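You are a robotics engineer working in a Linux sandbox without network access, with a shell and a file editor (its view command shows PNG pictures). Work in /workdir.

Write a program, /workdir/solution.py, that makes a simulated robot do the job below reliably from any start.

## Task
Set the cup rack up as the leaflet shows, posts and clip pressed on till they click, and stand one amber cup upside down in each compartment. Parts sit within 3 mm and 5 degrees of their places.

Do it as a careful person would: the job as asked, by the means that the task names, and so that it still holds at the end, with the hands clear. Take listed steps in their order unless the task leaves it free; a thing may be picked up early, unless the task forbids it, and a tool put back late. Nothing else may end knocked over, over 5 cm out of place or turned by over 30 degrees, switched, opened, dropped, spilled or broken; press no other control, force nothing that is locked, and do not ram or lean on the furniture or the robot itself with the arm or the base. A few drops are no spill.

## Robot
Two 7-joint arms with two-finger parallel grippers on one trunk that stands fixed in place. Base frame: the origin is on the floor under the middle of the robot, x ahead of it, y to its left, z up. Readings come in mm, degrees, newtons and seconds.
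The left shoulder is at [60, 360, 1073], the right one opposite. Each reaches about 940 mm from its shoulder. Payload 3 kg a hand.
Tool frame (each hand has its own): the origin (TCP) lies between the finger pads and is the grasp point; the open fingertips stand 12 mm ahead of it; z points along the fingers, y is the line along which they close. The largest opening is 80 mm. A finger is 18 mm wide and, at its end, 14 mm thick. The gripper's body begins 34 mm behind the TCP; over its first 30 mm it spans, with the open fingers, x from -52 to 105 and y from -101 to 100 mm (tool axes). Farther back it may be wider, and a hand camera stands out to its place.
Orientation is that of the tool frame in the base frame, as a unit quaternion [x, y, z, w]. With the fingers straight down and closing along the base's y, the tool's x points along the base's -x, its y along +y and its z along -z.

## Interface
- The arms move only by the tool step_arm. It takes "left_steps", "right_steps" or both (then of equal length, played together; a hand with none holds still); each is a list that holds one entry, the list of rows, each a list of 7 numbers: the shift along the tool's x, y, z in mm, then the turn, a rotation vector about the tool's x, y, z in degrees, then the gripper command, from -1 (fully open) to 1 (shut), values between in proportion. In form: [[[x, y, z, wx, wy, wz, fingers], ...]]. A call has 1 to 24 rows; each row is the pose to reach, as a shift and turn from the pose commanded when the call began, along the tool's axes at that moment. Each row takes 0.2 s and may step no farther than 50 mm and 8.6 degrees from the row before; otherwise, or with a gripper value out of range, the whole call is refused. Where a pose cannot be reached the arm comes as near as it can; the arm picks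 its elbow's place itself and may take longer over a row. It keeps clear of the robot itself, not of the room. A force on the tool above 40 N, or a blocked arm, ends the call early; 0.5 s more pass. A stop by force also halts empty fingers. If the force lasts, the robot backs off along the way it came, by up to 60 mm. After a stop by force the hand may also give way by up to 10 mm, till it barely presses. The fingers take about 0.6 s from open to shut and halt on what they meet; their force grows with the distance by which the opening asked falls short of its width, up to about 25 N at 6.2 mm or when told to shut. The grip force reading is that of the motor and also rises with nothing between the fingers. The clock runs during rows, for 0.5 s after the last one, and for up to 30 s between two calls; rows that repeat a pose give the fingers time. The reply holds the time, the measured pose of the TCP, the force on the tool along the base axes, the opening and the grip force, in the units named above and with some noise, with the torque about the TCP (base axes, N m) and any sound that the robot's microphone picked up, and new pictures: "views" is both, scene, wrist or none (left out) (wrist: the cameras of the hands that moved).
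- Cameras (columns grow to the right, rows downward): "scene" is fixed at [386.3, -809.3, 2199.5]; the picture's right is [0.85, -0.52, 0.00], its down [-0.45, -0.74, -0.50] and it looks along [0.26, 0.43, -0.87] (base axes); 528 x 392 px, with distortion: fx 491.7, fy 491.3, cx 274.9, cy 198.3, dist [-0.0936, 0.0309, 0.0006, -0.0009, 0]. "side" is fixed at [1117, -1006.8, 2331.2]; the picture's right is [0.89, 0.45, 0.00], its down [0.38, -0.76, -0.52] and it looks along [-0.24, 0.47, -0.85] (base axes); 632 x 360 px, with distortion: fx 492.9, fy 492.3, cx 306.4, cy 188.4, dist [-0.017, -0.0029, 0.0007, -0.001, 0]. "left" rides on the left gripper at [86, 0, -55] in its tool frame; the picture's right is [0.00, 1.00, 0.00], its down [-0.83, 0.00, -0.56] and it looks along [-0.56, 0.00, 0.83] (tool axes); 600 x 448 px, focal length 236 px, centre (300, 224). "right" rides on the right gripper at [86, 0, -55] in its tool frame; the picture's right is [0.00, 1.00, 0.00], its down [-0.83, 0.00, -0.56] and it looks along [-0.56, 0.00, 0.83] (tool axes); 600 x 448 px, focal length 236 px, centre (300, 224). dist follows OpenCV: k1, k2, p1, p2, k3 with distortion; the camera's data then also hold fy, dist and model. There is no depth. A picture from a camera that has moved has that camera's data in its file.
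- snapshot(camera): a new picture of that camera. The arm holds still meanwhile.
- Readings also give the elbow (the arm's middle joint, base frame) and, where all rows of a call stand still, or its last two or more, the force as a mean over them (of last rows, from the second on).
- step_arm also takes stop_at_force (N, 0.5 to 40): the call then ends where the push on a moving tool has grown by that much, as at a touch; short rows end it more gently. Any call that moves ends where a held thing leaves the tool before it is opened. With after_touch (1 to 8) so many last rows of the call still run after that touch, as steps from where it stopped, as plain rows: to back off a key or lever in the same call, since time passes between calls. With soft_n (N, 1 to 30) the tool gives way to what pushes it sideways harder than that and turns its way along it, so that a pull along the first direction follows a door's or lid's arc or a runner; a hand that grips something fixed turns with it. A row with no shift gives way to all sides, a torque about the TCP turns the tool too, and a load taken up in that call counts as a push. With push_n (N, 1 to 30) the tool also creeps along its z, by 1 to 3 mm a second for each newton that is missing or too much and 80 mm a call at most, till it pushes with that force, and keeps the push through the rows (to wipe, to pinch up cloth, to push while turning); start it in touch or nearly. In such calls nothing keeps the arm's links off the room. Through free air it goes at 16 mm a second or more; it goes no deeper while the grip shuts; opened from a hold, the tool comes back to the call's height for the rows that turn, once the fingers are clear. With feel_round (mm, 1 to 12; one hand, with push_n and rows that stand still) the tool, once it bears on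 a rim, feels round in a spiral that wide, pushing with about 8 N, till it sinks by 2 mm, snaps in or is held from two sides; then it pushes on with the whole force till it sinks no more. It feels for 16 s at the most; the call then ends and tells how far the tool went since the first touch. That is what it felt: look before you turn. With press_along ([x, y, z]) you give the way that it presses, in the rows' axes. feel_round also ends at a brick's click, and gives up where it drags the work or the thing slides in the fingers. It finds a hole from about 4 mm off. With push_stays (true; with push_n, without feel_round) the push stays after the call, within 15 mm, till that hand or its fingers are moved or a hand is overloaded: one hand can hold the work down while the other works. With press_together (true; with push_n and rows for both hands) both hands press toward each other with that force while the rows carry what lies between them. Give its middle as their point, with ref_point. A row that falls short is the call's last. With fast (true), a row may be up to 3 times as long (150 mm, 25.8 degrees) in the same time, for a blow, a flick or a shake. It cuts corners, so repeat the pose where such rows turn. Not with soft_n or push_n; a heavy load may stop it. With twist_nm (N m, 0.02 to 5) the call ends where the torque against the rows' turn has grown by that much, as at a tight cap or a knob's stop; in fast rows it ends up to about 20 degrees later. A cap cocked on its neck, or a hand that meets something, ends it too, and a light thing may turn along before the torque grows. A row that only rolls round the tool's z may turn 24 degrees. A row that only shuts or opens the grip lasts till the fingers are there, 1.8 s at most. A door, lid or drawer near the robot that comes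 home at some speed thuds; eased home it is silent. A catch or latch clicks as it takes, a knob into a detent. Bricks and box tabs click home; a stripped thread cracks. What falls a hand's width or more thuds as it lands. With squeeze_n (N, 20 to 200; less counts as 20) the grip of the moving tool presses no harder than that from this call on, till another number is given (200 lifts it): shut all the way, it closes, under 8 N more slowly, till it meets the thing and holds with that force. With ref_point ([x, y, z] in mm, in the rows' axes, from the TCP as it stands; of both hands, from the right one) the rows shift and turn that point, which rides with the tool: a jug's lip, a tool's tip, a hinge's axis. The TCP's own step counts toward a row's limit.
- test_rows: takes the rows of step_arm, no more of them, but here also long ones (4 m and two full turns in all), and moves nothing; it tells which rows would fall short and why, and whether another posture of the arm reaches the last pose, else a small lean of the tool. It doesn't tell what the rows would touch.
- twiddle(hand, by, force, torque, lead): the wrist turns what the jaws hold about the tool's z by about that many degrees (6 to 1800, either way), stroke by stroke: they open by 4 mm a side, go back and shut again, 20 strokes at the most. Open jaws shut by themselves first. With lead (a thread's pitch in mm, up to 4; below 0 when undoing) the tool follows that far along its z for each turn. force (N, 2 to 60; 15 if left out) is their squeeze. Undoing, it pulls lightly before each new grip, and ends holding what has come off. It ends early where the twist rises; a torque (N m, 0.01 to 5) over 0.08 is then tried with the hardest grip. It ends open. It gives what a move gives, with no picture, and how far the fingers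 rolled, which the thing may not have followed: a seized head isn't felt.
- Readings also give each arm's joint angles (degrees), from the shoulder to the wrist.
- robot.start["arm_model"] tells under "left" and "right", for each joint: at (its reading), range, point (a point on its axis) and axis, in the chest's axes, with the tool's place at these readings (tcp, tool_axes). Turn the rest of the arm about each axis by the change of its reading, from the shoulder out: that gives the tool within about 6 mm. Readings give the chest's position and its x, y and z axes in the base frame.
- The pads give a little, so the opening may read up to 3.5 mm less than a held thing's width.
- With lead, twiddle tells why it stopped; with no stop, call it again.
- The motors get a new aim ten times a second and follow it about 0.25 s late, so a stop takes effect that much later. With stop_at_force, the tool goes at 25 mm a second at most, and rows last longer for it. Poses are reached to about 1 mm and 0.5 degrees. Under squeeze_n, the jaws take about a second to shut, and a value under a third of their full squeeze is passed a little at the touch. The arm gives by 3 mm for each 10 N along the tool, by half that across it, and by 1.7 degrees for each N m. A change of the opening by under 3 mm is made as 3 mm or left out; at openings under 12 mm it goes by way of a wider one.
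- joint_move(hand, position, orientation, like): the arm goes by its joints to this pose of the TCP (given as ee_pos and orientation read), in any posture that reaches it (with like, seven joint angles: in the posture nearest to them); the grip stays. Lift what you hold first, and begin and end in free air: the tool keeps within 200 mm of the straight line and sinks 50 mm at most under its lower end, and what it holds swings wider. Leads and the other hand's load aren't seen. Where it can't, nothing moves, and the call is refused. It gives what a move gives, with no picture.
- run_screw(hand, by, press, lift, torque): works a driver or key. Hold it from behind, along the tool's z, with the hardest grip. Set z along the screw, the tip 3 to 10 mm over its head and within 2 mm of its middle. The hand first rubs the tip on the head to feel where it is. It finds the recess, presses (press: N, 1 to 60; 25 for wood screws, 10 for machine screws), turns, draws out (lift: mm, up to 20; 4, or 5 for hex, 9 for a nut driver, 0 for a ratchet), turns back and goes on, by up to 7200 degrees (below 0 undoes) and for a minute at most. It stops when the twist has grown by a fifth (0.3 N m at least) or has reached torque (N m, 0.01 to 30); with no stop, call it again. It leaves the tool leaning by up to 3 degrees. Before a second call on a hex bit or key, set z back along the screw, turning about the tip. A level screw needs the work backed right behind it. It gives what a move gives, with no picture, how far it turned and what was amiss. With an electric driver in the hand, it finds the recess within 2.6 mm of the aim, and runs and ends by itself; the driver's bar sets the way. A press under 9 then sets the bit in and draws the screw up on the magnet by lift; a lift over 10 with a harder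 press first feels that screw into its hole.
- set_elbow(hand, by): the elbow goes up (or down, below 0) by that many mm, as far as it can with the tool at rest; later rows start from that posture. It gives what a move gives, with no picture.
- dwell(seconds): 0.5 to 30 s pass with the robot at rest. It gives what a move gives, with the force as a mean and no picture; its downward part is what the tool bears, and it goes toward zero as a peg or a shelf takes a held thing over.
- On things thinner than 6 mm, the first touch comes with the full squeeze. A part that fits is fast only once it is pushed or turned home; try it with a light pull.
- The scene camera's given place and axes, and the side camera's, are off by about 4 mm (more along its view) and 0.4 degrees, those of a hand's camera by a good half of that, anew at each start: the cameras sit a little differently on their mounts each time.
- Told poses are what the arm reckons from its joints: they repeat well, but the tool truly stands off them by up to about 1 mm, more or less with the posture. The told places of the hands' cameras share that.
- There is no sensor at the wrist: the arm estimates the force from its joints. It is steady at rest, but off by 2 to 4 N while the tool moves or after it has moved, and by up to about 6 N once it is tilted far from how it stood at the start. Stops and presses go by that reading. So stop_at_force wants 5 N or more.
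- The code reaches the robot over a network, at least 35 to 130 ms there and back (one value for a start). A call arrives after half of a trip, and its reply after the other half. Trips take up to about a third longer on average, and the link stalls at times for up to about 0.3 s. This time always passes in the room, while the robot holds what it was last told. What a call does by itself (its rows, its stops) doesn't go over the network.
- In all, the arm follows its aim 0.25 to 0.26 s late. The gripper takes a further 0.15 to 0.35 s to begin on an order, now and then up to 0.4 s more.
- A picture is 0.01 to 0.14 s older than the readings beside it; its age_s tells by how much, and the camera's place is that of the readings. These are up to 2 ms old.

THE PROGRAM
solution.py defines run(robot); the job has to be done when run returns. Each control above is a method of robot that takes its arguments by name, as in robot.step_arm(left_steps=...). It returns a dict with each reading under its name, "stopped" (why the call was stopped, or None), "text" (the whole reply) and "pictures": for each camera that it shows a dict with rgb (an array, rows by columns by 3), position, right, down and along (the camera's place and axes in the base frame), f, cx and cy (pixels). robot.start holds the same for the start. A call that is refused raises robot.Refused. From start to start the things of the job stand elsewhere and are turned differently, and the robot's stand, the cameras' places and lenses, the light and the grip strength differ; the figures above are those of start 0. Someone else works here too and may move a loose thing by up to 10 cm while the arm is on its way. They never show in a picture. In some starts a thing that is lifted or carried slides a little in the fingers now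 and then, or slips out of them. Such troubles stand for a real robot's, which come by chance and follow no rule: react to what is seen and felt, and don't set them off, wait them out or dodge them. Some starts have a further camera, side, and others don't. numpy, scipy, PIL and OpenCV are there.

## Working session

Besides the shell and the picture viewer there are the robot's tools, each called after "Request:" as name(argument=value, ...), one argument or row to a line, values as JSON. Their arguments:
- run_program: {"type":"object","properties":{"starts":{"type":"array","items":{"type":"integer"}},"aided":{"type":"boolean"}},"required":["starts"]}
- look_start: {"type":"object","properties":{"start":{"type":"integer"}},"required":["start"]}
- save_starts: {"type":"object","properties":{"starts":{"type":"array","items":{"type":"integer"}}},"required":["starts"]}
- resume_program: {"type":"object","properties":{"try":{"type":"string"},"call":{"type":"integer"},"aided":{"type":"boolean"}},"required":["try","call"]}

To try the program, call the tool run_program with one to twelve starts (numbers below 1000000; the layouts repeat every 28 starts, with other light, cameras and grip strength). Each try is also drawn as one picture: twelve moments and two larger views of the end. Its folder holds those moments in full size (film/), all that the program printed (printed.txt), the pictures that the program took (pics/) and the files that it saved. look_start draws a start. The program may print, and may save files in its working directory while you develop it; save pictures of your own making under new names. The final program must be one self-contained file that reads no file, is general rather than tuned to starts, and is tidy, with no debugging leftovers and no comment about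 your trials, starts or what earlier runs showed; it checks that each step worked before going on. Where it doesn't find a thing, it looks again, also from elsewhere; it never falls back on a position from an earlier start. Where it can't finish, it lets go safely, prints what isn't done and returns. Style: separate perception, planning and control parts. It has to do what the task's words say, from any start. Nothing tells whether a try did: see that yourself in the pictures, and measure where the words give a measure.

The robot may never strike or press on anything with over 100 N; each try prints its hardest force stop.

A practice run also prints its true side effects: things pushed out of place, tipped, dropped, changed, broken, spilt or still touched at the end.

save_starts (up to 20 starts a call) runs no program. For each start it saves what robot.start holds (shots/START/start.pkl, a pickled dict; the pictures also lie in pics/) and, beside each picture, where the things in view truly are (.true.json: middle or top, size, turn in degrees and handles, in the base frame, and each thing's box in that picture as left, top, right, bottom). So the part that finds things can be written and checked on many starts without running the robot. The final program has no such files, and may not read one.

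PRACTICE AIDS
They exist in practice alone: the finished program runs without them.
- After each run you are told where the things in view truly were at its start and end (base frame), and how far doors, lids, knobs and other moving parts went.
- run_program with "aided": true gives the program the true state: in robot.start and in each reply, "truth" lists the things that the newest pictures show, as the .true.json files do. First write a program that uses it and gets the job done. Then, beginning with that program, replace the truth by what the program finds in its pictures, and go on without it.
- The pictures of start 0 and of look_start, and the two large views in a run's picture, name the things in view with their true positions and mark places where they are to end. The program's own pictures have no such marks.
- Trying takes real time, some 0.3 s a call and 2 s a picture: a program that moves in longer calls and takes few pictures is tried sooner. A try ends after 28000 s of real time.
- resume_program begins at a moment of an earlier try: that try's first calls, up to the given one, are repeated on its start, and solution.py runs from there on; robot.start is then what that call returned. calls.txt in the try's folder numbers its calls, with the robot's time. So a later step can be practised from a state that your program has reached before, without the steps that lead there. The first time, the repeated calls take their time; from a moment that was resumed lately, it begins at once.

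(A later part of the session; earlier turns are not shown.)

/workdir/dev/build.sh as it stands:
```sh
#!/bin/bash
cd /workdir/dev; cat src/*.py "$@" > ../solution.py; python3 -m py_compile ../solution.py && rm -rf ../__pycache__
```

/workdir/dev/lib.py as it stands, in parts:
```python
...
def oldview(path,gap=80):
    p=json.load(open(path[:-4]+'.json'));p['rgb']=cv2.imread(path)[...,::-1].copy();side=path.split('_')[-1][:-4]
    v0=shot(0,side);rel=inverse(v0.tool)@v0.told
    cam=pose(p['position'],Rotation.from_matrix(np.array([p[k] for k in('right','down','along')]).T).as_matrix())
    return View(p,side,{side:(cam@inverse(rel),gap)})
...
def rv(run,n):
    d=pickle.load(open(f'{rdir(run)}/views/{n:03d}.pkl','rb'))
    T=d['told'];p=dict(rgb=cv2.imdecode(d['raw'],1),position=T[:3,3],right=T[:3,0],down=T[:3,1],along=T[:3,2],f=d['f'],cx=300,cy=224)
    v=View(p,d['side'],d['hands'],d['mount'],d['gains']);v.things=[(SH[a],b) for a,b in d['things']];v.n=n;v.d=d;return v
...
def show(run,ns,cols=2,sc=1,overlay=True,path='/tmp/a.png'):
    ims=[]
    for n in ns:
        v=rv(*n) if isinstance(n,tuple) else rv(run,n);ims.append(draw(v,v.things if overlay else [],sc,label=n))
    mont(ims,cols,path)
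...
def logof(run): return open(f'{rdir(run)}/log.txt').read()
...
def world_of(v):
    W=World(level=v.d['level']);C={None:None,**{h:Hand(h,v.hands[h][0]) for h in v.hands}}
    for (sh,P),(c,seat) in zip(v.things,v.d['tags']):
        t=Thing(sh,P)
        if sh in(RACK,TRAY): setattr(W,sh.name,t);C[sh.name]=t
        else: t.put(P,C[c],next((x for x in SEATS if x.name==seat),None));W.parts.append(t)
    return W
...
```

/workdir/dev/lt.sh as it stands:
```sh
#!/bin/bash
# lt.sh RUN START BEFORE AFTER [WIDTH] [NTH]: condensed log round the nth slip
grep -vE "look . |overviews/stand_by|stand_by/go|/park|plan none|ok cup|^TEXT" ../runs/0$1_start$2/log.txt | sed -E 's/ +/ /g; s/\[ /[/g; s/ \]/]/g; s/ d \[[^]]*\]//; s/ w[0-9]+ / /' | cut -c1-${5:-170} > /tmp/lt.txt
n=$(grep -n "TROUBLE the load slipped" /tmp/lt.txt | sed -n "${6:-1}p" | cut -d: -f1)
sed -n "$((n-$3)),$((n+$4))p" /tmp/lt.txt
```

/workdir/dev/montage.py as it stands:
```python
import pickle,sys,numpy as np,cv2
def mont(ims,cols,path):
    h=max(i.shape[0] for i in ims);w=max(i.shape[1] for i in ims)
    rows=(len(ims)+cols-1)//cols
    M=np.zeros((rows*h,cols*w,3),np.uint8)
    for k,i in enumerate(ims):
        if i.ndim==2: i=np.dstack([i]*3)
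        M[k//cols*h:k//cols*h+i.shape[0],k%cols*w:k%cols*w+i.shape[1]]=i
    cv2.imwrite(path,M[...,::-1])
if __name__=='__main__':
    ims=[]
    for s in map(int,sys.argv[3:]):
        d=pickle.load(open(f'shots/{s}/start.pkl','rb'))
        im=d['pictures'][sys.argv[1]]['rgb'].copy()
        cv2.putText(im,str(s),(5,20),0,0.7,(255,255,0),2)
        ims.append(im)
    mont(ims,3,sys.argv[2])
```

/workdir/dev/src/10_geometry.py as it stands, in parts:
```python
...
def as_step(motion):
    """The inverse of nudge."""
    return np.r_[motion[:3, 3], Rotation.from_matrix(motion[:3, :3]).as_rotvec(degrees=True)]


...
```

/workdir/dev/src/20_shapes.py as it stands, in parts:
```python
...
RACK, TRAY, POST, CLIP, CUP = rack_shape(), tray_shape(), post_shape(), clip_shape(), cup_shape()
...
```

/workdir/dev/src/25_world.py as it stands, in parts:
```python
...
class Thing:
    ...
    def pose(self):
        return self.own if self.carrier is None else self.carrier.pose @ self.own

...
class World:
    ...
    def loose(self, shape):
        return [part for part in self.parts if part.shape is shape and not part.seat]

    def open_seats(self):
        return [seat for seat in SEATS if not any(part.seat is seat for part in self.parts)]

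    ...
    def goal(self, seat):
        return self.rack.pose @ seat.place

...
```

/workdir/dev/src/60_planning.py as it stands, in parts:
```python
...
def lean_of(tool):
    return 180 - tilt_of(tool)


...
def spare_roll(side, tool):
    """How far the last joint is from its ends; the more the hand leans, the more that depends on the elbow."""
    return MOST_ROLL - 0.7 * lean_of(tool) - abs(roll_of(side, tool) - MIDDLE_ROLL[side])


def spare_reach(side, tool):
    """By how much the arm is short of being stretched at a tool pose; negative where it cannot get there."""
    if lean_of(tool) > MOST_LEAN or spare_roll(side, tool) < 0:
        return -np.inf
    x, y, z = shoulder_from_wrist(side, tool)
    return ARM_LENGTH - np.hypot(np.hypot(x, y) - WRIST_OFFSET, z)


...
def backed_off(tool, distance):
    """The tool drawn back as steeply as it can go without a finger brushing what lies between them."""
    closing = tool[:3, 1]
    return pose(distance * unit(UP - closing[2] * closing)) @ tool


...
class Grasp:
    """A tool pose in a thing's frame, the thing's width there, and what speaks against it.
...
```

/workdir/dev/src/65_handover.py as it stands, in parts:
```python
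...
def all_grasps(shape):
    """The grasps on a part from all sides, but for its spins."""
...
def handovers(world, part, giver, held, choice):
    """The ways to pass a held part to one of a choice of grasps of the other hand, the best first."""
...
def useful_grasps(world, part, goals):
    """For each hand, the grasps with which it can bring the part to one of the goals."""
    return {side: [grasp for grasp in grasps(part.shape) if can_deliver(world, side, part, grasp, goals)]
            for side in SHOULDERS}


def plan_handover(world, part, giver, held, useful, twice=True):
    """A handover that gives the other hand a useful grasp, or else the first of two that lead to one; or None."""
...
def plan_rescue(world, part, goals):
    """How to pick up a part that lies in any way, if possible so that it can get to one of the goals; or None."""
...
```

```bash
cd /workdir/dev && ./build.sh devlog.py && cat lib.py && cat t8.py
```

```text
import glob,sys,pickle,json,time
for f in sorted(glob.glob('/workdir/dev/src/*.py')): exec(compile(open(f).read(),f,'exec'))
from montage import mont
def shot(s,side):
    d=pickle.load(open(f'/workdir/shots/{s}/start.pkl','rb'))
    hands={h:(pose(d[h+'_ee_pos'],Rotation.from_quat(d[h+'_orientation']).as_matrix()),d[h+'_finger_gap']) for h in('left','right')}
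    return View(d['pictures'][side],side,hands)
def truth(s): return json.load(open(f'/workdir/shots/{s}/pics/000_scene.true.json'))['things']
def draw(view,items,sc=2,crop=None,others=(),label=None):
    im=cv2.resize(view.raw,None,fx=sc,fy=sc,interpolation=cv2.INTER_CUBIC)
    cols=[(0,255,255),(255,0,255),(255,255,0),(0,255,0)]
    for k,(sh,pl) in enumerate(items):
        eye=apply(inverse(pl),view.eye);o=sh.outline(eye);o=o[~hidden_by(sh.solids,eye,o[:,:3],-0.25-0.012*sh.width)]
        P=apply(pl,o[:,:3])
        if sh.name!='pads': P=P[view.sees(P,others)]
        for u in (view.project(P)+.5)*sc-.5: cv2.circle(im,(int(u[0]*16),int(u[1]*16)),12,cols[k%4],-1,cv2.LINE_AA,4)
    if crop is not None:
        c=view.project(np.array(crop[0],float))*sc;w,h=crop[1:]
        im=cv2.getRectSubPix(im,(w,h),(float(round(c[0])),float(round(c[1]))))
    im=im[::-1,::-1].copy()
    if label: cv2.putText(im,str(label),(3,14),0,0.5,(255,255,0),1)
    return im
np.set_printoptions(precision=2,suppress=True,linewidth=170)
def oldview(path,gap=80):
    p=json.load(open(path[:-4]+'.json'));p['rgb']=cv2.imread(path)[...,::-1].copy();side=path.split('_')[-1][:-4]
    v0=shot(0,side);rel=inverse(v0.tool)@v0.told
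    cam=pose(p['position'],Rotation.from_matrix(np.array([p[k] for k in('right','down','along')]).T).as_matrix())
    return View(p,side,{side:(cam@inverse(rel),gap)})
def resid(sg,x,reach=3):
    rise,pk,sl=sg.profiles(x,reach)
    bend = np.minimum(rise[:, :-2] - 2 * rise[:, 1:-1] + rise[:, 2:], -1e-6)
    fr = np.clip(0.5 * (rise[:, :-2] - rise[:, 2:]) / bend, -0.5, 0.5)
    found = (np.arange(1, rise.shape[1] - 1) + fr) * .5 - reach
    w=pk[:,1:-1]*np.exp(-.5*(found/1.5)**2);b=w.argmax(1);r=np.arange(len(b))
    return found[r,b],w[r,b]
SH={s.name:s for s in (RACK,TRAY,POST,CLIP,CUP,*DIVIDERS)}
def rdir(run): return glob.glob(f'/workdir/runs/{run:03d}_*')[0] if isinstance(run,int) else f'/workdir/runs/{run[0]:03d}_start{run[1]}'
def rv(run,n):
    d=pickle.load(open(f'{rdir(run)}/views/{n:03d}.pkl','rb'))
    T=d['told'];p=dict(rgb=cv2.imdecode(d['raw'],1),position=T[:3,3],right=T[:3,0],down=T[:3,1],along=T[:3,2],f=d['f'],cx=300,cy=224)
    v=View(p,d['side'],d['hands'],d['mount'],d['gains']);v.things=[(SH[a],b) for a,b in d['things']];v.n=n;v.d=d;return v
def orth(v,O,A,B,ar,br,s,grid=10,label=None):
    a=np.arange(ar[0],ar[1],1/s);b=np.arange(br[1],br[0],-1/s)
    X=np.array(O)+a[None,:,None]*np.array(A)+b[:,None,None]*np.array(B)
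    uv=v.project(X).astype(np.float32)
    im=cv2.remap(v.raw,uv[...,0],uv[...,1],cv2.INTER_CUBIC);ov=im.copy()
    if grid:
        for g in range(int(np.ceil(ar[0]/grid))*grid,int(ar[1]),grid):
            x=int(round((g-ar[0])*s));cv2.line(ov,(x,0),(x,9999),(0,255,255),1);cv2.putText(im,str(g),(x+1,10),0,0.35,(255,0,255),1)
        for g in range(int(np.ceil(br[0]/grid))*grid,int(br[1]),grid):
            y=int(round((br[1]-g)*s));cv2.line(ov,(0,y),(9999,y),(0,255,255),1);cv2.putText(im,str(g),(1,y-1),0,0.35,(255,0,255),1)
        im=cv2.addWeighted(im,0.8,ov,0.2,0)
    if label is not None: cv2.putText(im,str(label),(3,im.shape[0]-4),0,0.45,(255,255,0),1)
    return im
def facing(v,O,ar,br,s,grid=10):
    d=unit((np.array(O)-v.eye)*[1,1,0]);return orth(v,O,np.cross(d,UP),UP,ar,br,s,grid,getattr(v,'n',''))
def anchored(v,ref,members=None):
    """move the view's camera so that the rack it sees lies at ref"""
    r0=v.things[0][1];mem=members or alone(RACK)
    P,f=fit_pose([v],mem,r0,(4,4,3,.5,.5,2),(4,4,0,0,0,1.5),v.things[1:])
    M=ref@inverse(P);v.camera=M@v.camera;v.hands={k:(M@t,g) for k,(t,g) in v.hands.items()};v.tool=M@v.tool
    v.things=[(s,ref@inverse(r0)@p) for s,p in v.things];v.sup=f.support;return v
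def parfit(views,make,x0,place,sig,its=8,skip=None,tols=(2.5,2,1.5,1.2,1,.8,.7,.6)):
    """make(x)->Shape ; place(x,view)->pose"""
    x=np.array(x0,float);sig=np.array(sig,float)
    for it,tol in zip(range(its),tols):
        J=[];R=[];W=[]
        for v in views:
            sh=make(x);pl=place(x,v);eye=apply(inverse(pl),v.eye);o=sh.outline(eye)
            ok=~hidden_by(sh.solids,eye,o[:,:3],-0.25-0.012*sh.width)
            ok&=v.sees(apply(pl,o[:,:3]),[(s,p) for s,p in v.things if np.linalg.norm(p[:3,3]-pl[:3,3])>12 or s.name!=sh.name])
            px=v.project(apply(pl,o[:,:3]));al=unit(v.project(apply(pl,o[:,:3]+.1*o[:,3:6]))-px);ac=al[:,::-1]*[-1,1]
            j=np.zeros((len(o),len(x)))
            for k in range(len(x)):
                x2=x.copy();x2[k]+=1e-3;p2=place(x2,v);o2=make(x2).outline(apply(inverse(p2),v.eye))
                if len(o2)==len(o): j[:,k]=((v.project(apply(p2,o2[:,:3]))-px)*ac).sum(1)/1e-3
            offs=np.arange(-7,7.01,.25);sp=px[:,None]+offs[:,None]*ac[:,None]
            c=sum(sample(v.rgb,sp+t*al[:,None]) for t in(-1,0,1))/3
            rise=np.linalg.norm(c[:,4:]-c[:,:-4],axis=2);of=offs[2:-2]
            st=rise**2/(rise**2+(5+.06*c[:,2:-2].mean(2))**2)*(rise>=maximum_filter1d(rise,11,axis=1))
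            w=st*np.exp(-.5*(of/tol)**2);b=w.argmax(1);r=np.arange(len(b))
            J.append(j[ok]);R.append(of[b][ok]);W.append(w[r,b][ok])
        J=np.vstack(J);R=np.concatenate(R);W=np.concatenate(W)
        N=(J.T*W)@J+np.diag(sig**-2.);x=x+np.linalg.solve(N,(J.T*W)@R-(x-x0)/sig**2)
    return x,W.mean(),len(W),np.sqrt(np.diag(np.linalg.inv(N)))
def fixline(a,b,n):
    a,b=np.array(a,float),np.array(b,float);s=(np.arange(n)[:,None]+.5)/n
    return np.c_[a+s*(b-a),np.tile([*unit(b-a),0,0,0],(n,1))]
def show(run,ns,cols=2,sc=1,overlay=True,path='/tmp/a.png'):
    ims=[]
    for n in ns:
        v=rv(*n) if isinstance(n,tuple) else rv(run,n);ims.append(draw(v,v.things if overlay else [],sc,label=n))
    mont(ims,cols,path)
import re
def logof(run): return open(f'{rdir(run)}/log.txt').read()
class Hand:
    def __init__(s,side,pose): s.side,s.pose=side,pose
def world_of(v):
    W=World(level=v.d['level']);C={None:None,**{h:Hand(h,v.hands[h][0]) for h in v.hands}}
    for (sh,P),(c,seat) in zip(v.things,v.d['tags']):
        t=Thing(sh,P)
        if sh in(RACK,TRAY): setattr(W,sh.name,t);C[sh.name]=t
        else: t.put(P,C[c],next((x for x in SEATS if x.name==seat),None));W.parts.append(t)
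    return W
def held_pairs(runs,word):
    for run in runs:
        for blk in logof(run).split('\n== ')[1:]:
            name=blk.split('\n')[0];m=re.search(r'#(\d+) look . insert/both',blk)
            if name.endswith(word) and m:
                vs=[rv(run,int(m[1])+k) for k in(0,1)];W=world_of(vs[0])
                if track_together(W,*vs,W.rack): yield (run[1],int(m[1]),name),W,vs,[p for p in W.parts if isinstance(p.carrier,Hand)][0]
"""rescue planning for parts lying about"""
from lib import *
def scene(n_seated,tray_x=800):
    W=World(level=740.5);W.rack=Thing(RACK,upright(*RACK_WORKPLACE,W.level));W.tray=Thing(TRAY,upright(tray_x,190,W.level))
    cups=[Thing(CUP,shift(775+80*i,-420+84*j,750.5)) for j in(1,0,-1) for i in(-1,0,1)]
    W.parts=[Thing(s,o,W.tray) for s,o in TRAY_STANDS]+cups
    for p,s in zip(W.parts[:n_seated],SEATS): p.put(W.goal(s),W.rack,s)
    return W
def lie(sh,x,y,z,yaw,tilt=90): return upright(x,y,740.5+z,yaw)@turn(y=tilt)@shift(z=-sh.height/2)
C={'post tray':(5,POST,730,120,17),'post gap':(5,POST,660,40,9),'post wall':(5,POST,700,22.5,9),'post front':(5,POST,620,150,9),'post mid':(5,POST,695,-122,15),'post corner':(5,POST,768,-36,15),'post ontop':(5,POST,731,-79,59),
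'clip tray':(8,CLIP,730,90,14.5),'clip free':(8,CLIP,730,160,14.5),'clip gap':(8,CLIP,640,45,6.5),'clip near':(8,CLIP,730,70,14.5),'cup mat':(15,CUP,760,-340,36),'cup rack':(11,CUP,690,-210,82),
'long tray':(0,LONG_DIVIDER,700,130,24),'long rack':(0,LONG_DIVIDER,700,-100,64),'long floor':(0,LONG_DIVIDER,700,-122,8),'short rack':(3,SHORT_DIVIDER,700,-60,52),'short tray':(3,SHORT_DIVIDER,790,160,10)}
if __name__=='__main__':
  for k in [k for k in C if any(a in k for a in sys.argv[1:])]:
    n,sh,*xyz=C[k];o=[]
    for yaw in ((0,180) if sh is LONG_DIVIDER else range(0,360,60) if sh is not CLIP else range(0,360,90)):
        W=scene(n,720 if n<4 else 800);p=W.parts[n];W.parts.remove(p);W.add(sh,lie(sh,*xyz,yaw));p=W.parts[-1]
        goals=[W.goal(s) for s in W.open_seats() if s.shape is sh];t=time.time();r=plan_rescue(W,p,goals);t=time.time()-t;s=''
        if r:
            side,held=r.side,r.grasp;s=side[0].upper()+f'{lean_of(r.take):.0f}a{APPROACHES.index((held.slack,held.skew))}';u=useful_grasps(W,p,goals)
            while not any(plan_delivery(W,side,p,inverse(held.tool),g,2.0) is not None for g in goals) and len(s)<8:
                h=plan_handover(W,p,side,held,u);side,held=OTHER[side],h.grasp;s+='>'
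        o.append(f'{s or "--"} {t:.0f}s')
    print(k,'|',' | '.join(o),flush=True)
```

Request:
run_program(
  starts=[23,24,25],
  aided=true,
)

```text
start 23: the program ran to its end; ended at 732 s after 379 calls; force stops 0; side effects: none; picture: runs/022_start23/film.png
truly, at the start (base frame, mm): cup rack middle [790.0, -115.0, 771.0], turned -86.0 degrees; long divider middle [730.0, 218.0, 770.0], turned -90.0 degrees; long divider middle [778.0, 218.0, 770.0], turned -90.0 degrees; short divider middle [826.0, 218.0, 770.0], turned -90.0 degrees; short divider middle [874.0, 217.0, 770.0], turned -90.0 degrees; amber cup middle [855.0, -336.0, 796.0], turned -90.0 degrees; amber cup middle [855.0, -420.0, 796.0], turned -90.0 degrees; amber cup middle [855.0, -504.0, 796.0], turned -90.0 degrees; amber cup middle [775.0, -336.0, 796.0], turned -90.0 degrees; amber cup middle [775.0, -420.0, 796.0], turned -90.0 degrees; amber cup middle [775.0, -504.0, 796.0], turned -90.0 degrees; amber cup middle [695.0, -336.0, 796.0], turned -90.0 degrees; amber cup middle [695.0, -420.0, 796.0], turned -90.0 degrees; amber cup middle [695.0, -504.0, 796.0], turned -90.0 degrees; stacking post middle [668.0, 330.0, 778.0], turned -90.0 degrees; stacking post middle [668.0, 280.0, 778.0], turned -90.0 degrees
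truly, at the end (base frame, mm): cup rack middle [790.0, -123.0, 771.0], turned -90.0 degrees; long divider middle [754.0, -122.0, 768.0], turned -90.0 degrees; long divider middle [826.0, -123.0, 768.0], turned -90.0 degrees; short divider middle [790.0, -165.0, 768.0], turned 180.0 degrees; short divider middle [790.0, -80.0, 768.0], turned 0.0 degrees; amber cup middle [718.0, -35.0, 792.0], turned -61.0 degrees; amber cup middle [718.0, -122.0, 792.0], turned -45.0 degrees; amber cup middle [716.0, -209.0, 792.0], turned -60.0 degrees; amber cup middle [864.0, -36.0, 792.0], turned -106.0 degrees; amber cup middle [863.0, -209.0, 792.0], turned -60.0 degrees; amber cup middle [791.0, -209.0, 792.0], turned -105.0 degrees; amber cup middle [864.0, -123.0, 792.0], turned -90.0 degrees; amber cup middle [791.0, -37.0, 792.0], turned -30.0 degrees; amber cup middle [790.0, -122.0, 792.0], turned -63.0 degrees; stacking post middle [684.0, -247.0, 821.0], turned -136.0 degrees; stacking post middle [686.0, 3.0, 821.0], turned -76.0 degrees
far left post: the load slipped in the left hand
middle middle cup: the load slipped in the right hand
The rack is set up and filled.
calls 379 wall 914

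start 24: the program ran to its end; ended at 569 s after 275 calls; force stops 0; side effects: none; picture: runs/022_start24/film.png
truly, at the start (base frame, mm): cup rack middle [755.0, -126.0, 771.0], turned -93.0 degrees; long divider middle [751.0, 206.0, 770.0], turned -98.0 degrees; long divider middle [798.0, 199.0, 770.0], turned -98.0 degrees; short divider middle [846.0, 192.0, 770.0], turned -98.0 degrees; short divider middle [893.0, 185.0, 770.0], turned -98.0 degrees; amber cup middle [866.0, -342.0, 796.0], turned -95.0 degrees; amber cup middle [858.0, -425.0, 796.0], turned -95.0 degrees; amber cup middle [851.0, -509.0, 796.0], turned -95.0 degrees; amber cup middle [786.0, -334.0, 796.0], turned -95.0 degrees; amber cup middle [779.0, -418.0, 796.0], turned -95.0 degrees; amber cup middle [771.0, -502.0, 796.0], turned -95.0 degrees; amber cup middle [707.0, -327.0, 796.0], turned -95.0 degrees; amber cup middle [699.0, -411.0, 796.0], turned -95.0 degrees; amber cup middle [692.0, -495.0, 796.0], turned -95.0 degrees; stacking post middle [705.0, 325.0, 778.0], turned -98.0 degrees; stacking post middle [698.0, 276.0, 778.0], turned -98.0 degrees
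truly, at the end (base frame, mm): cup rack middle [754.0, -123.0, 771.0], turned -90.0 degrees; long divider middle [718.0, -123.0, 768.0], turned -90.0 degrees; long divider middle [790.0, -123.0, 768.0], turned -90.0 degrees; short divider middle [754.0, -166.0, 768.0], turned 180.0 degrees; short divider middle [754.0, -80.0, 768.0], turned -180.0 degrees; amber cup middle [866.0, -342.0, 796.0], turned -95.0 degrees; amber cup middle [858.0, -425.0, 796.0], turned -95.0 degrees; amber cup middle [851.0, -509.0, 796.0], turned -95.0 degrees; amber cup middle [786.0, -334.0, 796.0], turned -95.0 degrees; amber cup middle [779.0, -418.0, 796.0], turned -95.0 degrees; amber cup middle [771.0, -502.0, 796.0], turned -95.0 degrees; amber cup middle [707.0, -327.0, 796.0], turned -95.0 degrees; amber cup middle [699.0, -411.0, 796.0], turned -95.0 degrees; amber cup middle [692.0, -495.0, 796.0], turned -95.0 degrees; stacking post middle [649.0, 2.0, 821.0], turned -132.0 degrees; stacking post middle [859.0, 2.0, 821.0], turned -151.0 degrees
right short divider: the load slipped in the left hand
far left post: the load slipped in the left hand
near right post: no post is in sight and within reach
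near right post: no post is in sight and within reach
near right post: no post is in sight and within reach
near right post: no post is in sight and within reach
near right post: no post is in sight and within reach
near right post: no post is in sight and within reach
Not done: near right post; clip; far left cup; far middle cup; far right cup; middle left cup; middle middle cup; middle right cup; near left cup; near middle cup; near right cup
calls 275 wall 700

start 25: the program ran to its end; ended at 661 s after 337 calls; force stops 0; side effects: none; picture: runs/022_start25/film.png
truly, at the start (base frame, mm): cup rack middle [818.0, -126.0, 771.0], turned -82.0 degrees; long divider middle [742.0, 209.0, 770.0], turned -98.0 degrees; long divider middle [789.0, 202.0, 770.0], turned -98.0 degrees; short divider middle [837.0, 196.0, 770.0], turned -98.0 degrees; short divider middle [884.0, 189.0, 770.0], turned -98.0 degrees; amber cup middle [855.0, -336.0, 796.0], turned -90.0 degrees; amber cup middle [855.0, -420.0, 796.0], turned -90.0 degrees; amber cup middle [855.0, -504.0, 796.0], turned -90.0 degrees; amber cup middle [775.0, -336.0, 796.0], turned -90.0 degrees; amber cup middle [775.0, -420.0, 796.0], turned -90.0 degrees; amber cup middle [775.0, -504.0, 796.0], turned -90.0 degrees; amber cup middle [695.0, -336.0, 796.0], turned -90.0 degrees; amber cup middle [695.0, -420.0, 796.0], turned -90.0 degrees; amber cup middle [695.0, -504.0, 796.0], turned -90.0 degrees; stacking post middle [696.0, 329.0, 778.0], turned -98.0 degrees; stacking post middle [689.0, 279.0, 778.0], turned -98.0 degrees
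truly, at the end (base frame, mm): cup rack middle [817.0, -121.0, 771.0], turned -90.0 degrees; long divider middle [781.0, -122.0, 768.0], turned -90.0 degrees; long divider middle [853.0, -121.0, 768.0], turned -90.0 degrees; short divider middle [817.0, -164.0, 768.0], turned 180.0 degrees; short divider middle [817.0, -78.0, 768.0], turned 180.0 degrees; amber cup middle [744.0, -33.0, 792.0], turned -63.0 degrees; amber cup middle [744.0, -122.0, 792.0], turned -45.0 degrees; amber cup middle [744.0, -208.0, 792.0], turned -60.0 degrees; amber cup middle [891.0, -35.0, 792.0], turned -106.0 degrees; amber cup middle [890.0, -208.0, 792.0], turned -30.0 degrees; amber cup middle [817.0, -208.0, 792.0], turned -105.0 degrees; amber cup middle [890.0, -121.0, 792.0], turned -90.0 degrees; amber cup middle [817.0, -35.0, 792.0], turned -31.0 degrees; amber cup middle [817.0, -121.0, 792.0], turned -45.0 degrees; stacking post middle [712.0, -246.0, 821.0], turned -149.0 degrees; stacking post middle [712.0, 4.0, 821.0], turned -165.0 degrees
The rack is set up and filled.
calls 337 wall 857
```

```bash
cd /workdir/dev && ./lt.sh 22 24 3 400 150 2 | grep -E "slipped|FOUND|guesses|rescue|TROUBLE|thud|attempt/go" | head -24; echo; ls ../runs/021_start25; ls ../runs/021_start25/pics | tail -3; tail -150 ../runs/021_start25/calls.txt | grep -n -i "stop\|force" | cut -c1-220 | head -14; tail -2 ../runs/021_start25/calls.txt | cut -c1-300
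```

```text
#144 t285 attempt/go L [701.3 205.5 865.3] g 0.0 F [0.8 3.1 -1.9] j 37 32 -23 5 (left hand): the held thing left the tool
TROUBLE the load slipped in the left hand
 guesses post [149, 151, 153, 155, 157, 159]
#165 t330 attempt/go L [798.4 1.8 862.2] g 17.8 F [0.3 1.2 -1.2] j 27 57 -2 
#182 t359 attempt/go L [591.7 1.1 863.5] g 17.0 F [1.2 2.9 -0.5] j 36 31 -2 
TROUBLE no post is in sight and within reach
 guesses post [196, 198, 200, 202, 204, 206]
TROUBLE no post is in sight and within reach
 guesses post [208, 210, 212, 214, 216, 218]
TROUBLE no post is in sight and within reach
 guesses post [220, 222, 224, 226, 228, 230]
TROUBLE no post is in sight and within reach
 guesses post [232, 234, 236, 238, 240, 242]
TROUBLE no post is in sight and within reach
 guesses post [244, 246, 248, 250, 252, 254]
TROUBLE no post is in sight and within reach
 guesses post [256, 258, 260, 262, 264, 266]

calls.txt
film
film.png
pics
printed.txt
solution.py
561_right.png
565_right.json
565_right.png
511 1098.0 s step_arm
512 1100.8 s step_arm
```

```bash
cd /workdir/dev && python3 - <<'E'
from lib import *
for n in (149,153,155,157,200,202,262):
    v=rv((22,24),n);print(n,[(t['centre'],t['tilt']) for t in v.d['truth'] if 'post' in t['name']], [t['name'] for t in v.d['truth'] if not any(k in t['name'] for k in('post','cup','divider'))])
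show((22,24),[153,155,200,202],cols=2,overlay=False)
E
```

```text
149 [([708.0, 325.0, 778.0], 0), ([699.0, 276.0, 778.0], 0)] []
153 [([708.0, 325.0, 778.0], 0), ([699.0, 276.0, 778.0], 0)] []
155 [([708.0, 325.0, 778.0], 0), ([699.0, 276.0, 778.0], 0)] []
157 [([708.0, 325.0, 778.0], 0), ([699.0, 276.0, 778.0], 0)] []
200 [([590.0, 3.0, 821.0], 0), ([800.0, 2.0, 821.0], 0)] []
202 [([590.0, 3.0, 821.0], 0), ([800.0, 2.0, 821.0], 0)] []
262 [([590.0, 3.0, 821.0], 0), ([800.0, 2.0, 821.0], 0)] []
```

View /tmp/a.png

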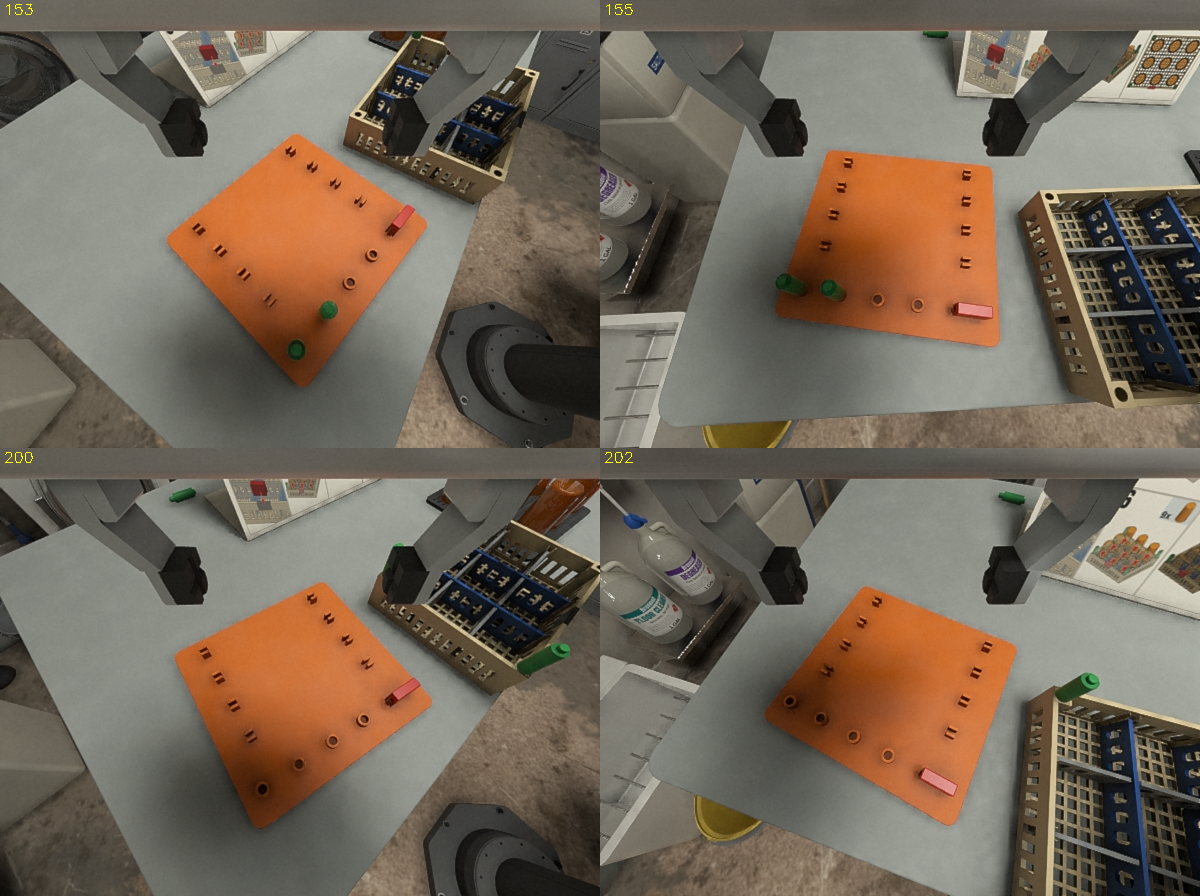

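```bash
cd /workdir/dev && for s in 23 24 25; do ls ../runs/021_start$s/pics/*.png | tail -34 | xargs -n1 basename | sed 's/.png//;s/_left/L/;s/_right/R/' | tr '\n' ' '; echo; done; for r in 87 85; do grep -vE "look . |overviews/stand_by|stand_by/go|/park|plan none|^TEXT" ../runs/019_start$r/log.txt | sed -E 's/ +/ /g; s/\[ /[/g; s/ \]/]/g; s/ d \[[^]]*\]//; s/ w[0-9]+ / /' | grep -E "FOUND|rescue|lower_fingers.*asked|fingers met" | cut -c1-150; echo; done
```

```text
335R 337R 339L 341L 343R 345R 348L 350L 353R 355R 358L 369R 371R 373L 375L 377R 379R 382L 384L 387R 389R 391L 402R 404R 406L 408L 410R 412R 414L 416L 420R 422R 424R 428R 
158R 160R 163L 165L 167R 169R 172R 174R 176L 178L 181R 183R 185R 187R 190L 192L 194R 196R 198R 201R 203L 205L 207R 210R 212R 214R 216L 218L 221R 223R 225L 231L 233R 238R 
484R 486R 490R 492R 495L 497L 499R 501R 503L 505L 508R 510R 512R 517R 519R 521L 523L 525R 527R 529L 532R 534R 537R 541R 543R 545L 547L 549R 551R 553L 556R 559R 561R 565R 
 FOUND post [146, 148, 151, 153] [745.6 27.2 748.6] t91 true
 rescue left [745.8 25.2 757.3] lean 13.37 w 60.0 15 (0, 0, 0) cpu 0.66
#157 t324 lower_fingers/feel L [748.6 24.8 811.] g 74.5 F [1.5 2.7 1.8] j 15 56 11 3 (left hand): the force on the tool changed by as much as was aske
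TROUBLE the fingers met something on their way down
 FOUND post [173, 175, 178, 180] [745.7 27.6 749.] t91 true
 rescue left [745.9 25. 757.6] lean 9.58 w 60.0 15 (0, 0, 0) cpu 0.63
#184 t391 lower_fingers/feel L [747. 23.5 764.2] g 74.5 F [2.2 1.7 1.7] j 19 62 7 13 (left hand): the force on the tool changed by as much as was aske
TROUBLE the fingers met something on their way down
 FOUND post [200, 202, 205, 207] [745.7 27.4 749.] t91 true
 rescue left [746. 24.6 757.5] lean 8.19 w 60.0 15 (0, 0, 0) cpu 0.66
#211 t459 lower_fingers/feel L [747.7 24.1 762.4] g 74.5 F [1. 1. 1.4] j 22 63 3 14 (left hand): the force on the tool changed by as much as was asked
TROUBLE the fingers met something on their way down
 FOUND post [227, 229, 232, 234] [745.2 27.3 749.3] t91 true
 rescue left [745.3 25.6 758.] lean 15.87 w 60.0 15 (0, 0, 0) cpu 0.68
 FOUND post [317, 319, 322, 324] [783.9 208. 757.4] t91 true
 rescue left [787. 207.6 765.3] lean 3.74 w 18.0 15 (0, 0, 0) cpu 0.45
 FOUND post [348, 350, 353, 355] [780.5 210.2 756.9] t91 true
 rescue left [783.6 210. 764.9] lean 3.11 w 18.0 15 (0, 0, 0) cpu 0.42
 FOUND post [380, 382, 385, 387] [779.9 209.8 757.5] t91 true
 rescue left [783. 209.4 765.5] lean 3.63 w 18.0 15 (0, 0, 0) cpu 0.42
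 FOUND post [412, 414, 417, 419] [780.3 209.4 757.] t91 true
 rescue left [770.3 209. 761.1] lean 0.85 w 18.0 15 (0, 0, 0) cpu 0.34
 FOUND cup [566, 569, 572, 574] [719. -330.7 774.2] t92 true ([719.0, -333.0, 775.0], 92)
 rescue right [718.8 -322.7 774.5] lean 4.73 w 51.77 15 (0, 0, 0) cpu 1.14

 FOUND short divider [87, 89, 92, 94] [751.2 53.3 749.] t99 true ([750.0, 54.0, 748.0], 99)
 rescue none cpu 2.85
 rescue none cpu 2.75
 rescue left [703.9 56.7 759.5] lean 1.98 w 44.0 9 (8, 0, 0) cpu 0.84
#122 t286 lower_fingers/feel L [704.5 56.8 760.4] g 53.0 F [1.3 0.9 2.] j 24 53 1 14 (left hand): the force on the tool changed by as much as was aske
 FOUND short divider [140, 142, 145, 147] [748.9 36.8 748.6] t104 true ([750.0, 36.0, 746.0], 104)
 rescue none cpu 2.23
 rescue left [654.9 33. 760.3] lean 5.6 w 44.0 9 (8, 0, 0) cpu 0.67
 FOUND post [289, 291, 294, 296] [763.2 159.8 757.7] t91 true ([762.0, 161.0, 757.0], 90)
 rescue left [766. 158.2 765.6] lean 5.45 w 18.0 15 (0, 0, 0) cpu 0.45
#300 t673 lower_fingers/feel L [765.4 158.1 763.6] g 33.5 F [0.5 0.1 3.] j 30 59 -18 13 (left hand): the force on the tool changed by as much as was a
 FOUND post [321, 323, 326, 328] [809.5 176.5 758.2] t91 true ([809.0, 177.0, 757.0], 90)
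 rescue left [800. 178.8 766.5] lean 4.52 w 18.0 15 (0, 0, 0) cpu 0.27
 FOUND cup [438, 440, 443, 445] [685.2 -199. 796.5] t52 true ([685.0, -200.0, 796.0], 53)
 FOUND cup [525, 527, 530, 532] [752. -162.7 815.8] t97 true ([752.0, -164.0, 815.0], 96)
 rescue right [766.1 -159.7 818.1] lean 11.04 w 49.39 13 (0, 0, 14) cpu 10.23
#535 t1206 lower_fingers/feel R [766.5 -166.1 856.3] g 62.0 F [-4.7 1.5 -0.1] j -10 58 36 6 (right hand): the force on the tool changed by as much as 
TROUBLE the fingers met something on their way down
 FOUND cup [550, 552, 555, 557] [752.3 -163.3 815.6] t96 true ([752.0, -164.0, 815.0], 96)
 rescue right [765.8 -159.8 814.] lean 9.58 w 49.39 13 (0, 0, 14) cpu 10.74
#560 t1276 lower_fingers/feel R [765.7 -163.7 855.6] g 62.0 F [-1. 0.9 1.7] j -8 57 34 4 (right hand): the force on the tool changed by as much as was
TROUBLE the fingers met something on their way down
 FOUND cup [575, 577, 580, 582] [753.5 -162.7 811.2] t78 true ([752.0, -164.0, 815.0], 96)
 rescue right [782. -148.7 825.7] lean 9.1 w 47.44 15 (0, 0, 0) cpu 2.7
 FOUND cup [599, 601, 604, 606] [755.4 -155.6 806.3] t85 true ([752.0, -164.0, 815.0], 96)
 rescue none cpu 18.11
 rescue none cpu 18.75
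 rescue none cpu 18.84
 rescue none cpu 19.16
 rescue none cpu 18.95
 rescue none cpu 19.88
 rescue none cpu 18.42
 rescue none cpu 18.39
```

```bash
cd /workdir/dev && python3 - <<'E'
from lib import *
ims=[]
for s,n in((23,'382_left'),(23,'387_right'),(24,'176_left'),(24,'203_left'),(25,'556_right'),(25,'559_right')):
    im=cv2.imread(f'../runs/021_start{s}/pics/{n}.png')[::-1,::-1,::-1][50:400,90:510].copy();cv2.putText(im,f'{s} {n}',(3,14),0,.5,(255,255,0),1);ims.append(im)
mont(ims,3,'/tmp/a.png')
E
ls ../runs/021_start23/pics/*.png | xargs -n1 basename | sed 's/.png//;s/_left/L/;s/_right/R/' | sed -n '62,150p' | tr '\n' ' '
```

```text
220L 221R 229L 230R 233R 235R 238L 240L 242R 244R 246L 248L 252R 254R 257L 268R 270R 273L 275L 277R 279R 281L 283L 287R 289R 291L 302R 304R 306L 308L 310R 312R 315L 317L 320R 322R 324L 335R 337R 339L 341L 343R 345R 348L 350L 353R 355R 358L 369R 371R 373L 375L 377R 379R 382L 384L 387R 389R 391L 402R 404R 406L 408L 410R 412R 414L 416L 420R 422R 424R 428R 
```

View /tmp/a.png

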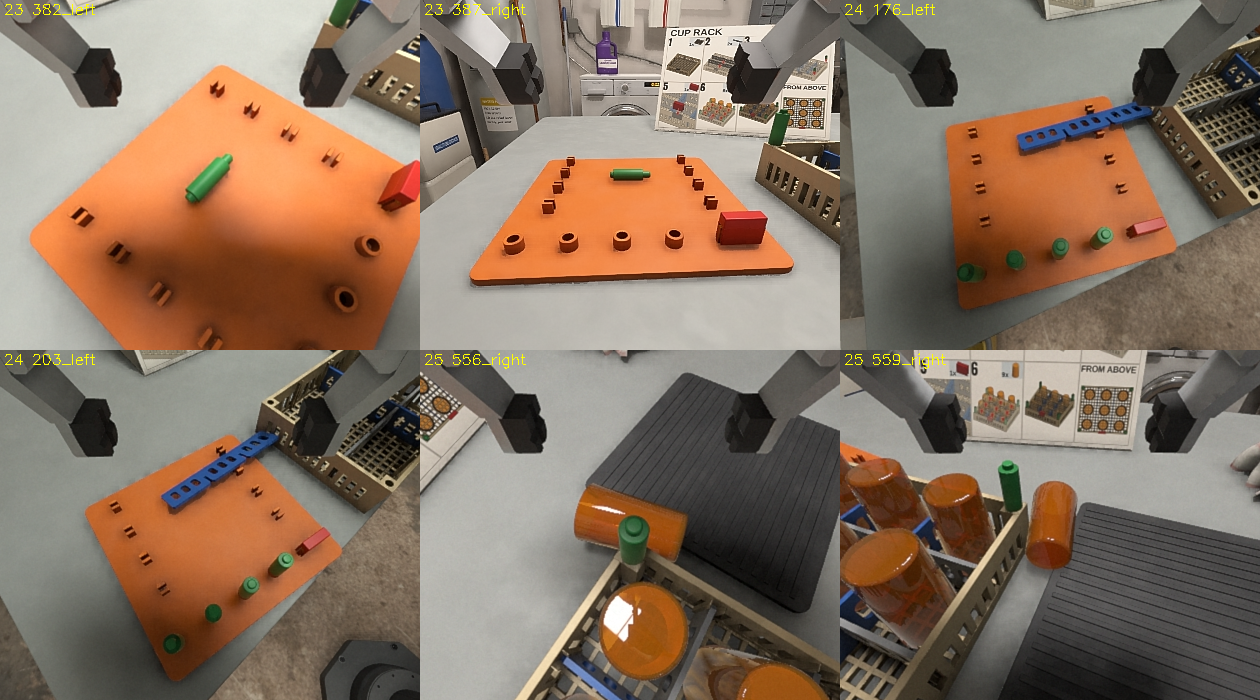

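```bash
cd /workdir/dev && cat > t9.py <<'E'
from t8 import *
v=rv((19,87),327) if 0 else None
L=logof((19,87));ns=[int(m) for m in re.findall(r'#(\d+) look L fetch/take',L)];print(ns)
v=rv((19,87),[n for n in ns if n>324][0]);W=world_of(v);p=W.loose(POST)[0];print(p.middle,p.pose[:3,2],W.rack.pose[:3,3],[s.name for s in W.open_seats()][:2])
goals=[W.goal(s) for s in W.open_seats() if s.shape is POST]
u=useful_grasps(W,p,goals);print({k:len(x) for k,x in u.items()})
r=plan_rescue(W,p,goals);print(r.side,as_step(r.grasp.tool),r.grasp.opening)
for w in (18,17):
    h=plan_handover(W,p,r.side,Grasp(r.grasp.tool,w),u,False);print('direct',h and h.give[:3,3])
    h=plan_handover(W,p,r.side,Grasp(r.grasp.tool,w),u,True);print('twice',h and h.give[:3,3])
print(len(list(handovers(W,p,r.side,r.grasp,all_grasps(POST)))))
E
python3 t9.py; grep -vE "look . |overviews/stand_by|stand_by/go|/park|plan none|ok cup|^TEXT" ../runs/019_start87/log.txt | sed -E 's/ +/ /g; s/\[ /[/g; s/ \]/]/g; s/ d \[[^]]*\]//; s/ w[0-9]+ / /' | grep -A12 "FOUND post .317" | cut -c1-140
```

```text
[35, 56, 74, 89, 103, 156, 183, 210, 237, 265, 287, 326, 357, 390, 421, 449]
[783.86 208.01 757.36] [ 1.    0.04 -0.01] [ 697.72 -123.85  739.61] ['near right post', 'clip']
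{'left': 5, 'right': 6}
left [ -4.     6.93  33.    46.72  80.93 -46.72] 33.0
direct [743.62 128.08 887.12]
twice [743.62 128.08 887.12]
direct [743.62 128.08 887.12]
twice [743.62 128.08 887.12]
0
 FOUND post [317, 319, 322, 324] [783.9 208. 757.4] t91 true
 rescue left [787. 207.6 765.3] lean 3.74 w 18.0 15 (0, 0, 0) cpu 0.45
#325 t695 take/go L [786.1 204. 815.2] g 33.2 F [1.6 1.3 0.9] j 31 58 -27 
 ok tray [773.8 200.4 739.9] 1.4 s 0.62 231 c 1.0 0.45
 ok post [753.6 207.3 757.9] 92.9 s 0.58 81 c 1.0 1.0
#327 t698 lower_fingers/feel L [787. 208.2 762.2] g 33.0 F [1.4 1.6 4.7] j 29 63 -25 
#328 t700 grip/open L [787.1 208. 761.5] g 16.9 F [1.6 0.5 3.7] j 29 63 -25 
#329 t702 fetch/rise L [786.4 209. 786.2] g 16.9 F [1.7 0.9 1.4] j 31 61 -27 
== putting the held part down
#330 t703 put_down/go L [783.9 209.7 793.6] g 16.9 F [2.9 1. -0.6] j 31 60 -27 
#331 t706 put_down/feel L [783.5 210.5 761.5] g 16.8 F [1.5 2.2 3.2] j 30 63 -26 9 (left hand): the force on the tool changed by as much as 
#332 t707 release/open L [783.4 209.3 761.9] g 27.9 F [1.2 1.7 3.1] j 30 63 -26 
#333 t709 put_down/release L [784.1 206.2 821.2] g 27.9 F [2.4 1.1 -0.9] j 31 57 -27 
```

```bash
cd /workdir/dev && cat mock.py
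```

```text
from lib import *
import lib
class Mock:
    class Refused(Exception): pass
    def __init__(s,n):
        s.start=pickle.load(open(f'/workdir/shots/{n}/start.pkl','rb'));s.t=0;s.calls=0;s.looks=0;s.minspare=999
        s.T={h:pose(s.start[h+'_ee_pos'],Rotation.from_quat(s.start[h+'_orientation']).as_matrix()) for h in SHOULDERS};s.gap={h:80. for h in SHOULDERS};s.width=0
    def step_arm(s,left_steps=None,right_steps=None,**kw):
        for h,st in(('left',left_steps),('right',right_steps)):
            if st:
                assert len(st[0])<=24;prev=np.eye(4)
                for r in st[0]:
                    d,a=apart(prev,nudge(r));assert d<=50 and a<=8.6,(d,a);prev=nudge(r)
                    s.minspare=min(s.minspare,spare_reach(h,s.T[h]@prev))
                    if not arms_clear(h,[s.T[h]@prev],s.T[OTHER[h]],-10): s.clash=True
                s.T[h]=s.T[h]@prev;g=(1-r[6])*40;s.gap[h]=g if g>0 else s.width;s.t+=.2*len(st[0])+.6
        s.calls+=1;r=dict(stopped=None,heard='snap',time=s.t)
        for h in SHOULDERS: r.update({h+'_ee_pos':s.T[h][:3,3],h+'_orientation':Rotation.from_matrix(s.T[h][:3,:3]).as_quat(),h+'_finger_gap':s.gap[h],h+'_wrist_force':[0,0,0],h+'_joint angles':[0]*7})
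        return r
def go(n,drack=(0,0,0),dtray=(0,0,0),verbose=True):
    R=Mock(n);tr=truth(n);R.clash=False;plans=[]
    def survey(w):
        W=w.world;W.level=740.5;g=lambda nm:[t for t in tr if t['name']==nm]
        r=g('cup rack')[0];W.rack=Thing(RACK,upright(*r['centre'][:2],W.level,(r['yaw']+180)%180-90)@upright(*drack[:2],0,drack[2]))
        ds=g('long divider')+g('short divider');d=min(ds,key=lambda t:t['centre'][0])
        W.tray=Thing(TRAY,upright(*d['centre'][:2],W.level,(d['yaw']+180)%180-90)@shift(38)@upright(*dtray[:2],0,dtray[2]))
        W.parts=[Thing(CUP,shift(775+80*i,-420+84*j,750.5)) for i in(-1,0,1) for j in(-1,0,1)]+[Thing(s,o,W.tray) for s,o in TRAY_STANDS]
    Worker.survey=survey;Arm.look=lambda s:setattr(R,'looks',R.looks+1)
    for f in 'track_carrier find_carrier track_together track_part track_passed'.split(): setattr(lib,f,lambda *a,**k:True)
    lib.forget_missing=lib.find_standing_parts=lambda *a,**k:None
    def take(w,t): R.width=t.grasp.width-1;plans.append(f'{t.side[0].upper()}{t.cost:.0f}');return _take(w,t)
    Worker.take=take;t=time.time();J=Job(R);J.work()
    print(n,'t',round(R.t),R.calls,R.looks,'spare',round(R.minspare,1),'CLASH'*R.clash,'cpu',round(time.time()-t),*plans)
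_take=Worker.take
if __name__=='__main__':
    for n in map(int,sys.argv[1:]): go(n)
```

```bash
cd /workdir/dev && python3 - <<'E'
from lib import *
ims=[]
for n in (486,512,537,561):
    v=oldview(f'../runs/021_start25/pics/{n}_right.png');T=backed_off(v.tool,-50)
    print(n,T[:3,3],'y',T[:3,1],'z',T[:3,2],round(lean_of(T)),round(spare_reach('right',T)),round(spare_roll('right',T)))
    im=v.raw[::-1,::-1][20:300,150:450].copy();ims.append(im)
mont(ims,4,'/tmp/a.png')
E
sed -n '470,512p' ../runs/021_start25/calls.txt | tr '\n' ';' | sed 's/ s step_arm//g'
```

```text
486 [ 789.18 -297.51  775.35] y [-0.35  0.79  0.51] z [-0.02  0.54 -0.84] 32 61 114
512 [ 788.44 -296.32  776.33] y [-0.23  0.82  0.53] z [ 0.06  0.55 -0.83] 34 77 107
537 [ 788.85 -293.52  777.75] y [-0.23  0.8   0.55] z [ 0.07  0.58 -0.81] 36 78 106
561 [ 556.77 -122.35  818.76] y [ 0.  1. -0.] z [ 0.5  -0.   -0.87] 30 323 49
470 992.1;471 992.1 s snapshot;472 994.5;473 994.6 s snapshot;474 1001.8;475 1001.9 s snapshot;476 1005.7;477 1008.0;478 1008.1 s snapshot;479 1011.1;480 1011.2 s snapshot;481 1021.0;482 1021.1 s snapshot;483 1024.5;484 1027.5;485 1029.9;486 1029.9 s snapshot;487 1032.3;488 1032.4 s snapshot;489 1046.9;490 1046.9 s snapshot;491 1049.3;492 1049.4 s snapshot;493 1056.3;494 1056.4 s snapshot;495 1058.8;496 1058.9 s snapshot;497 1066.6;498 1066.7 s snapshot;499 1071.4;500 1074.2;501 1074.2 s snapshot;502 1077.2;503 1077.3 s snapshot;504 1084.4;505 1084.5 s snapshot;506 1089.1;507 1093.0;508 1095.4;509 1095.5 s snapshot;510 1097.0;511 1098.0;512 1100.8;
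```

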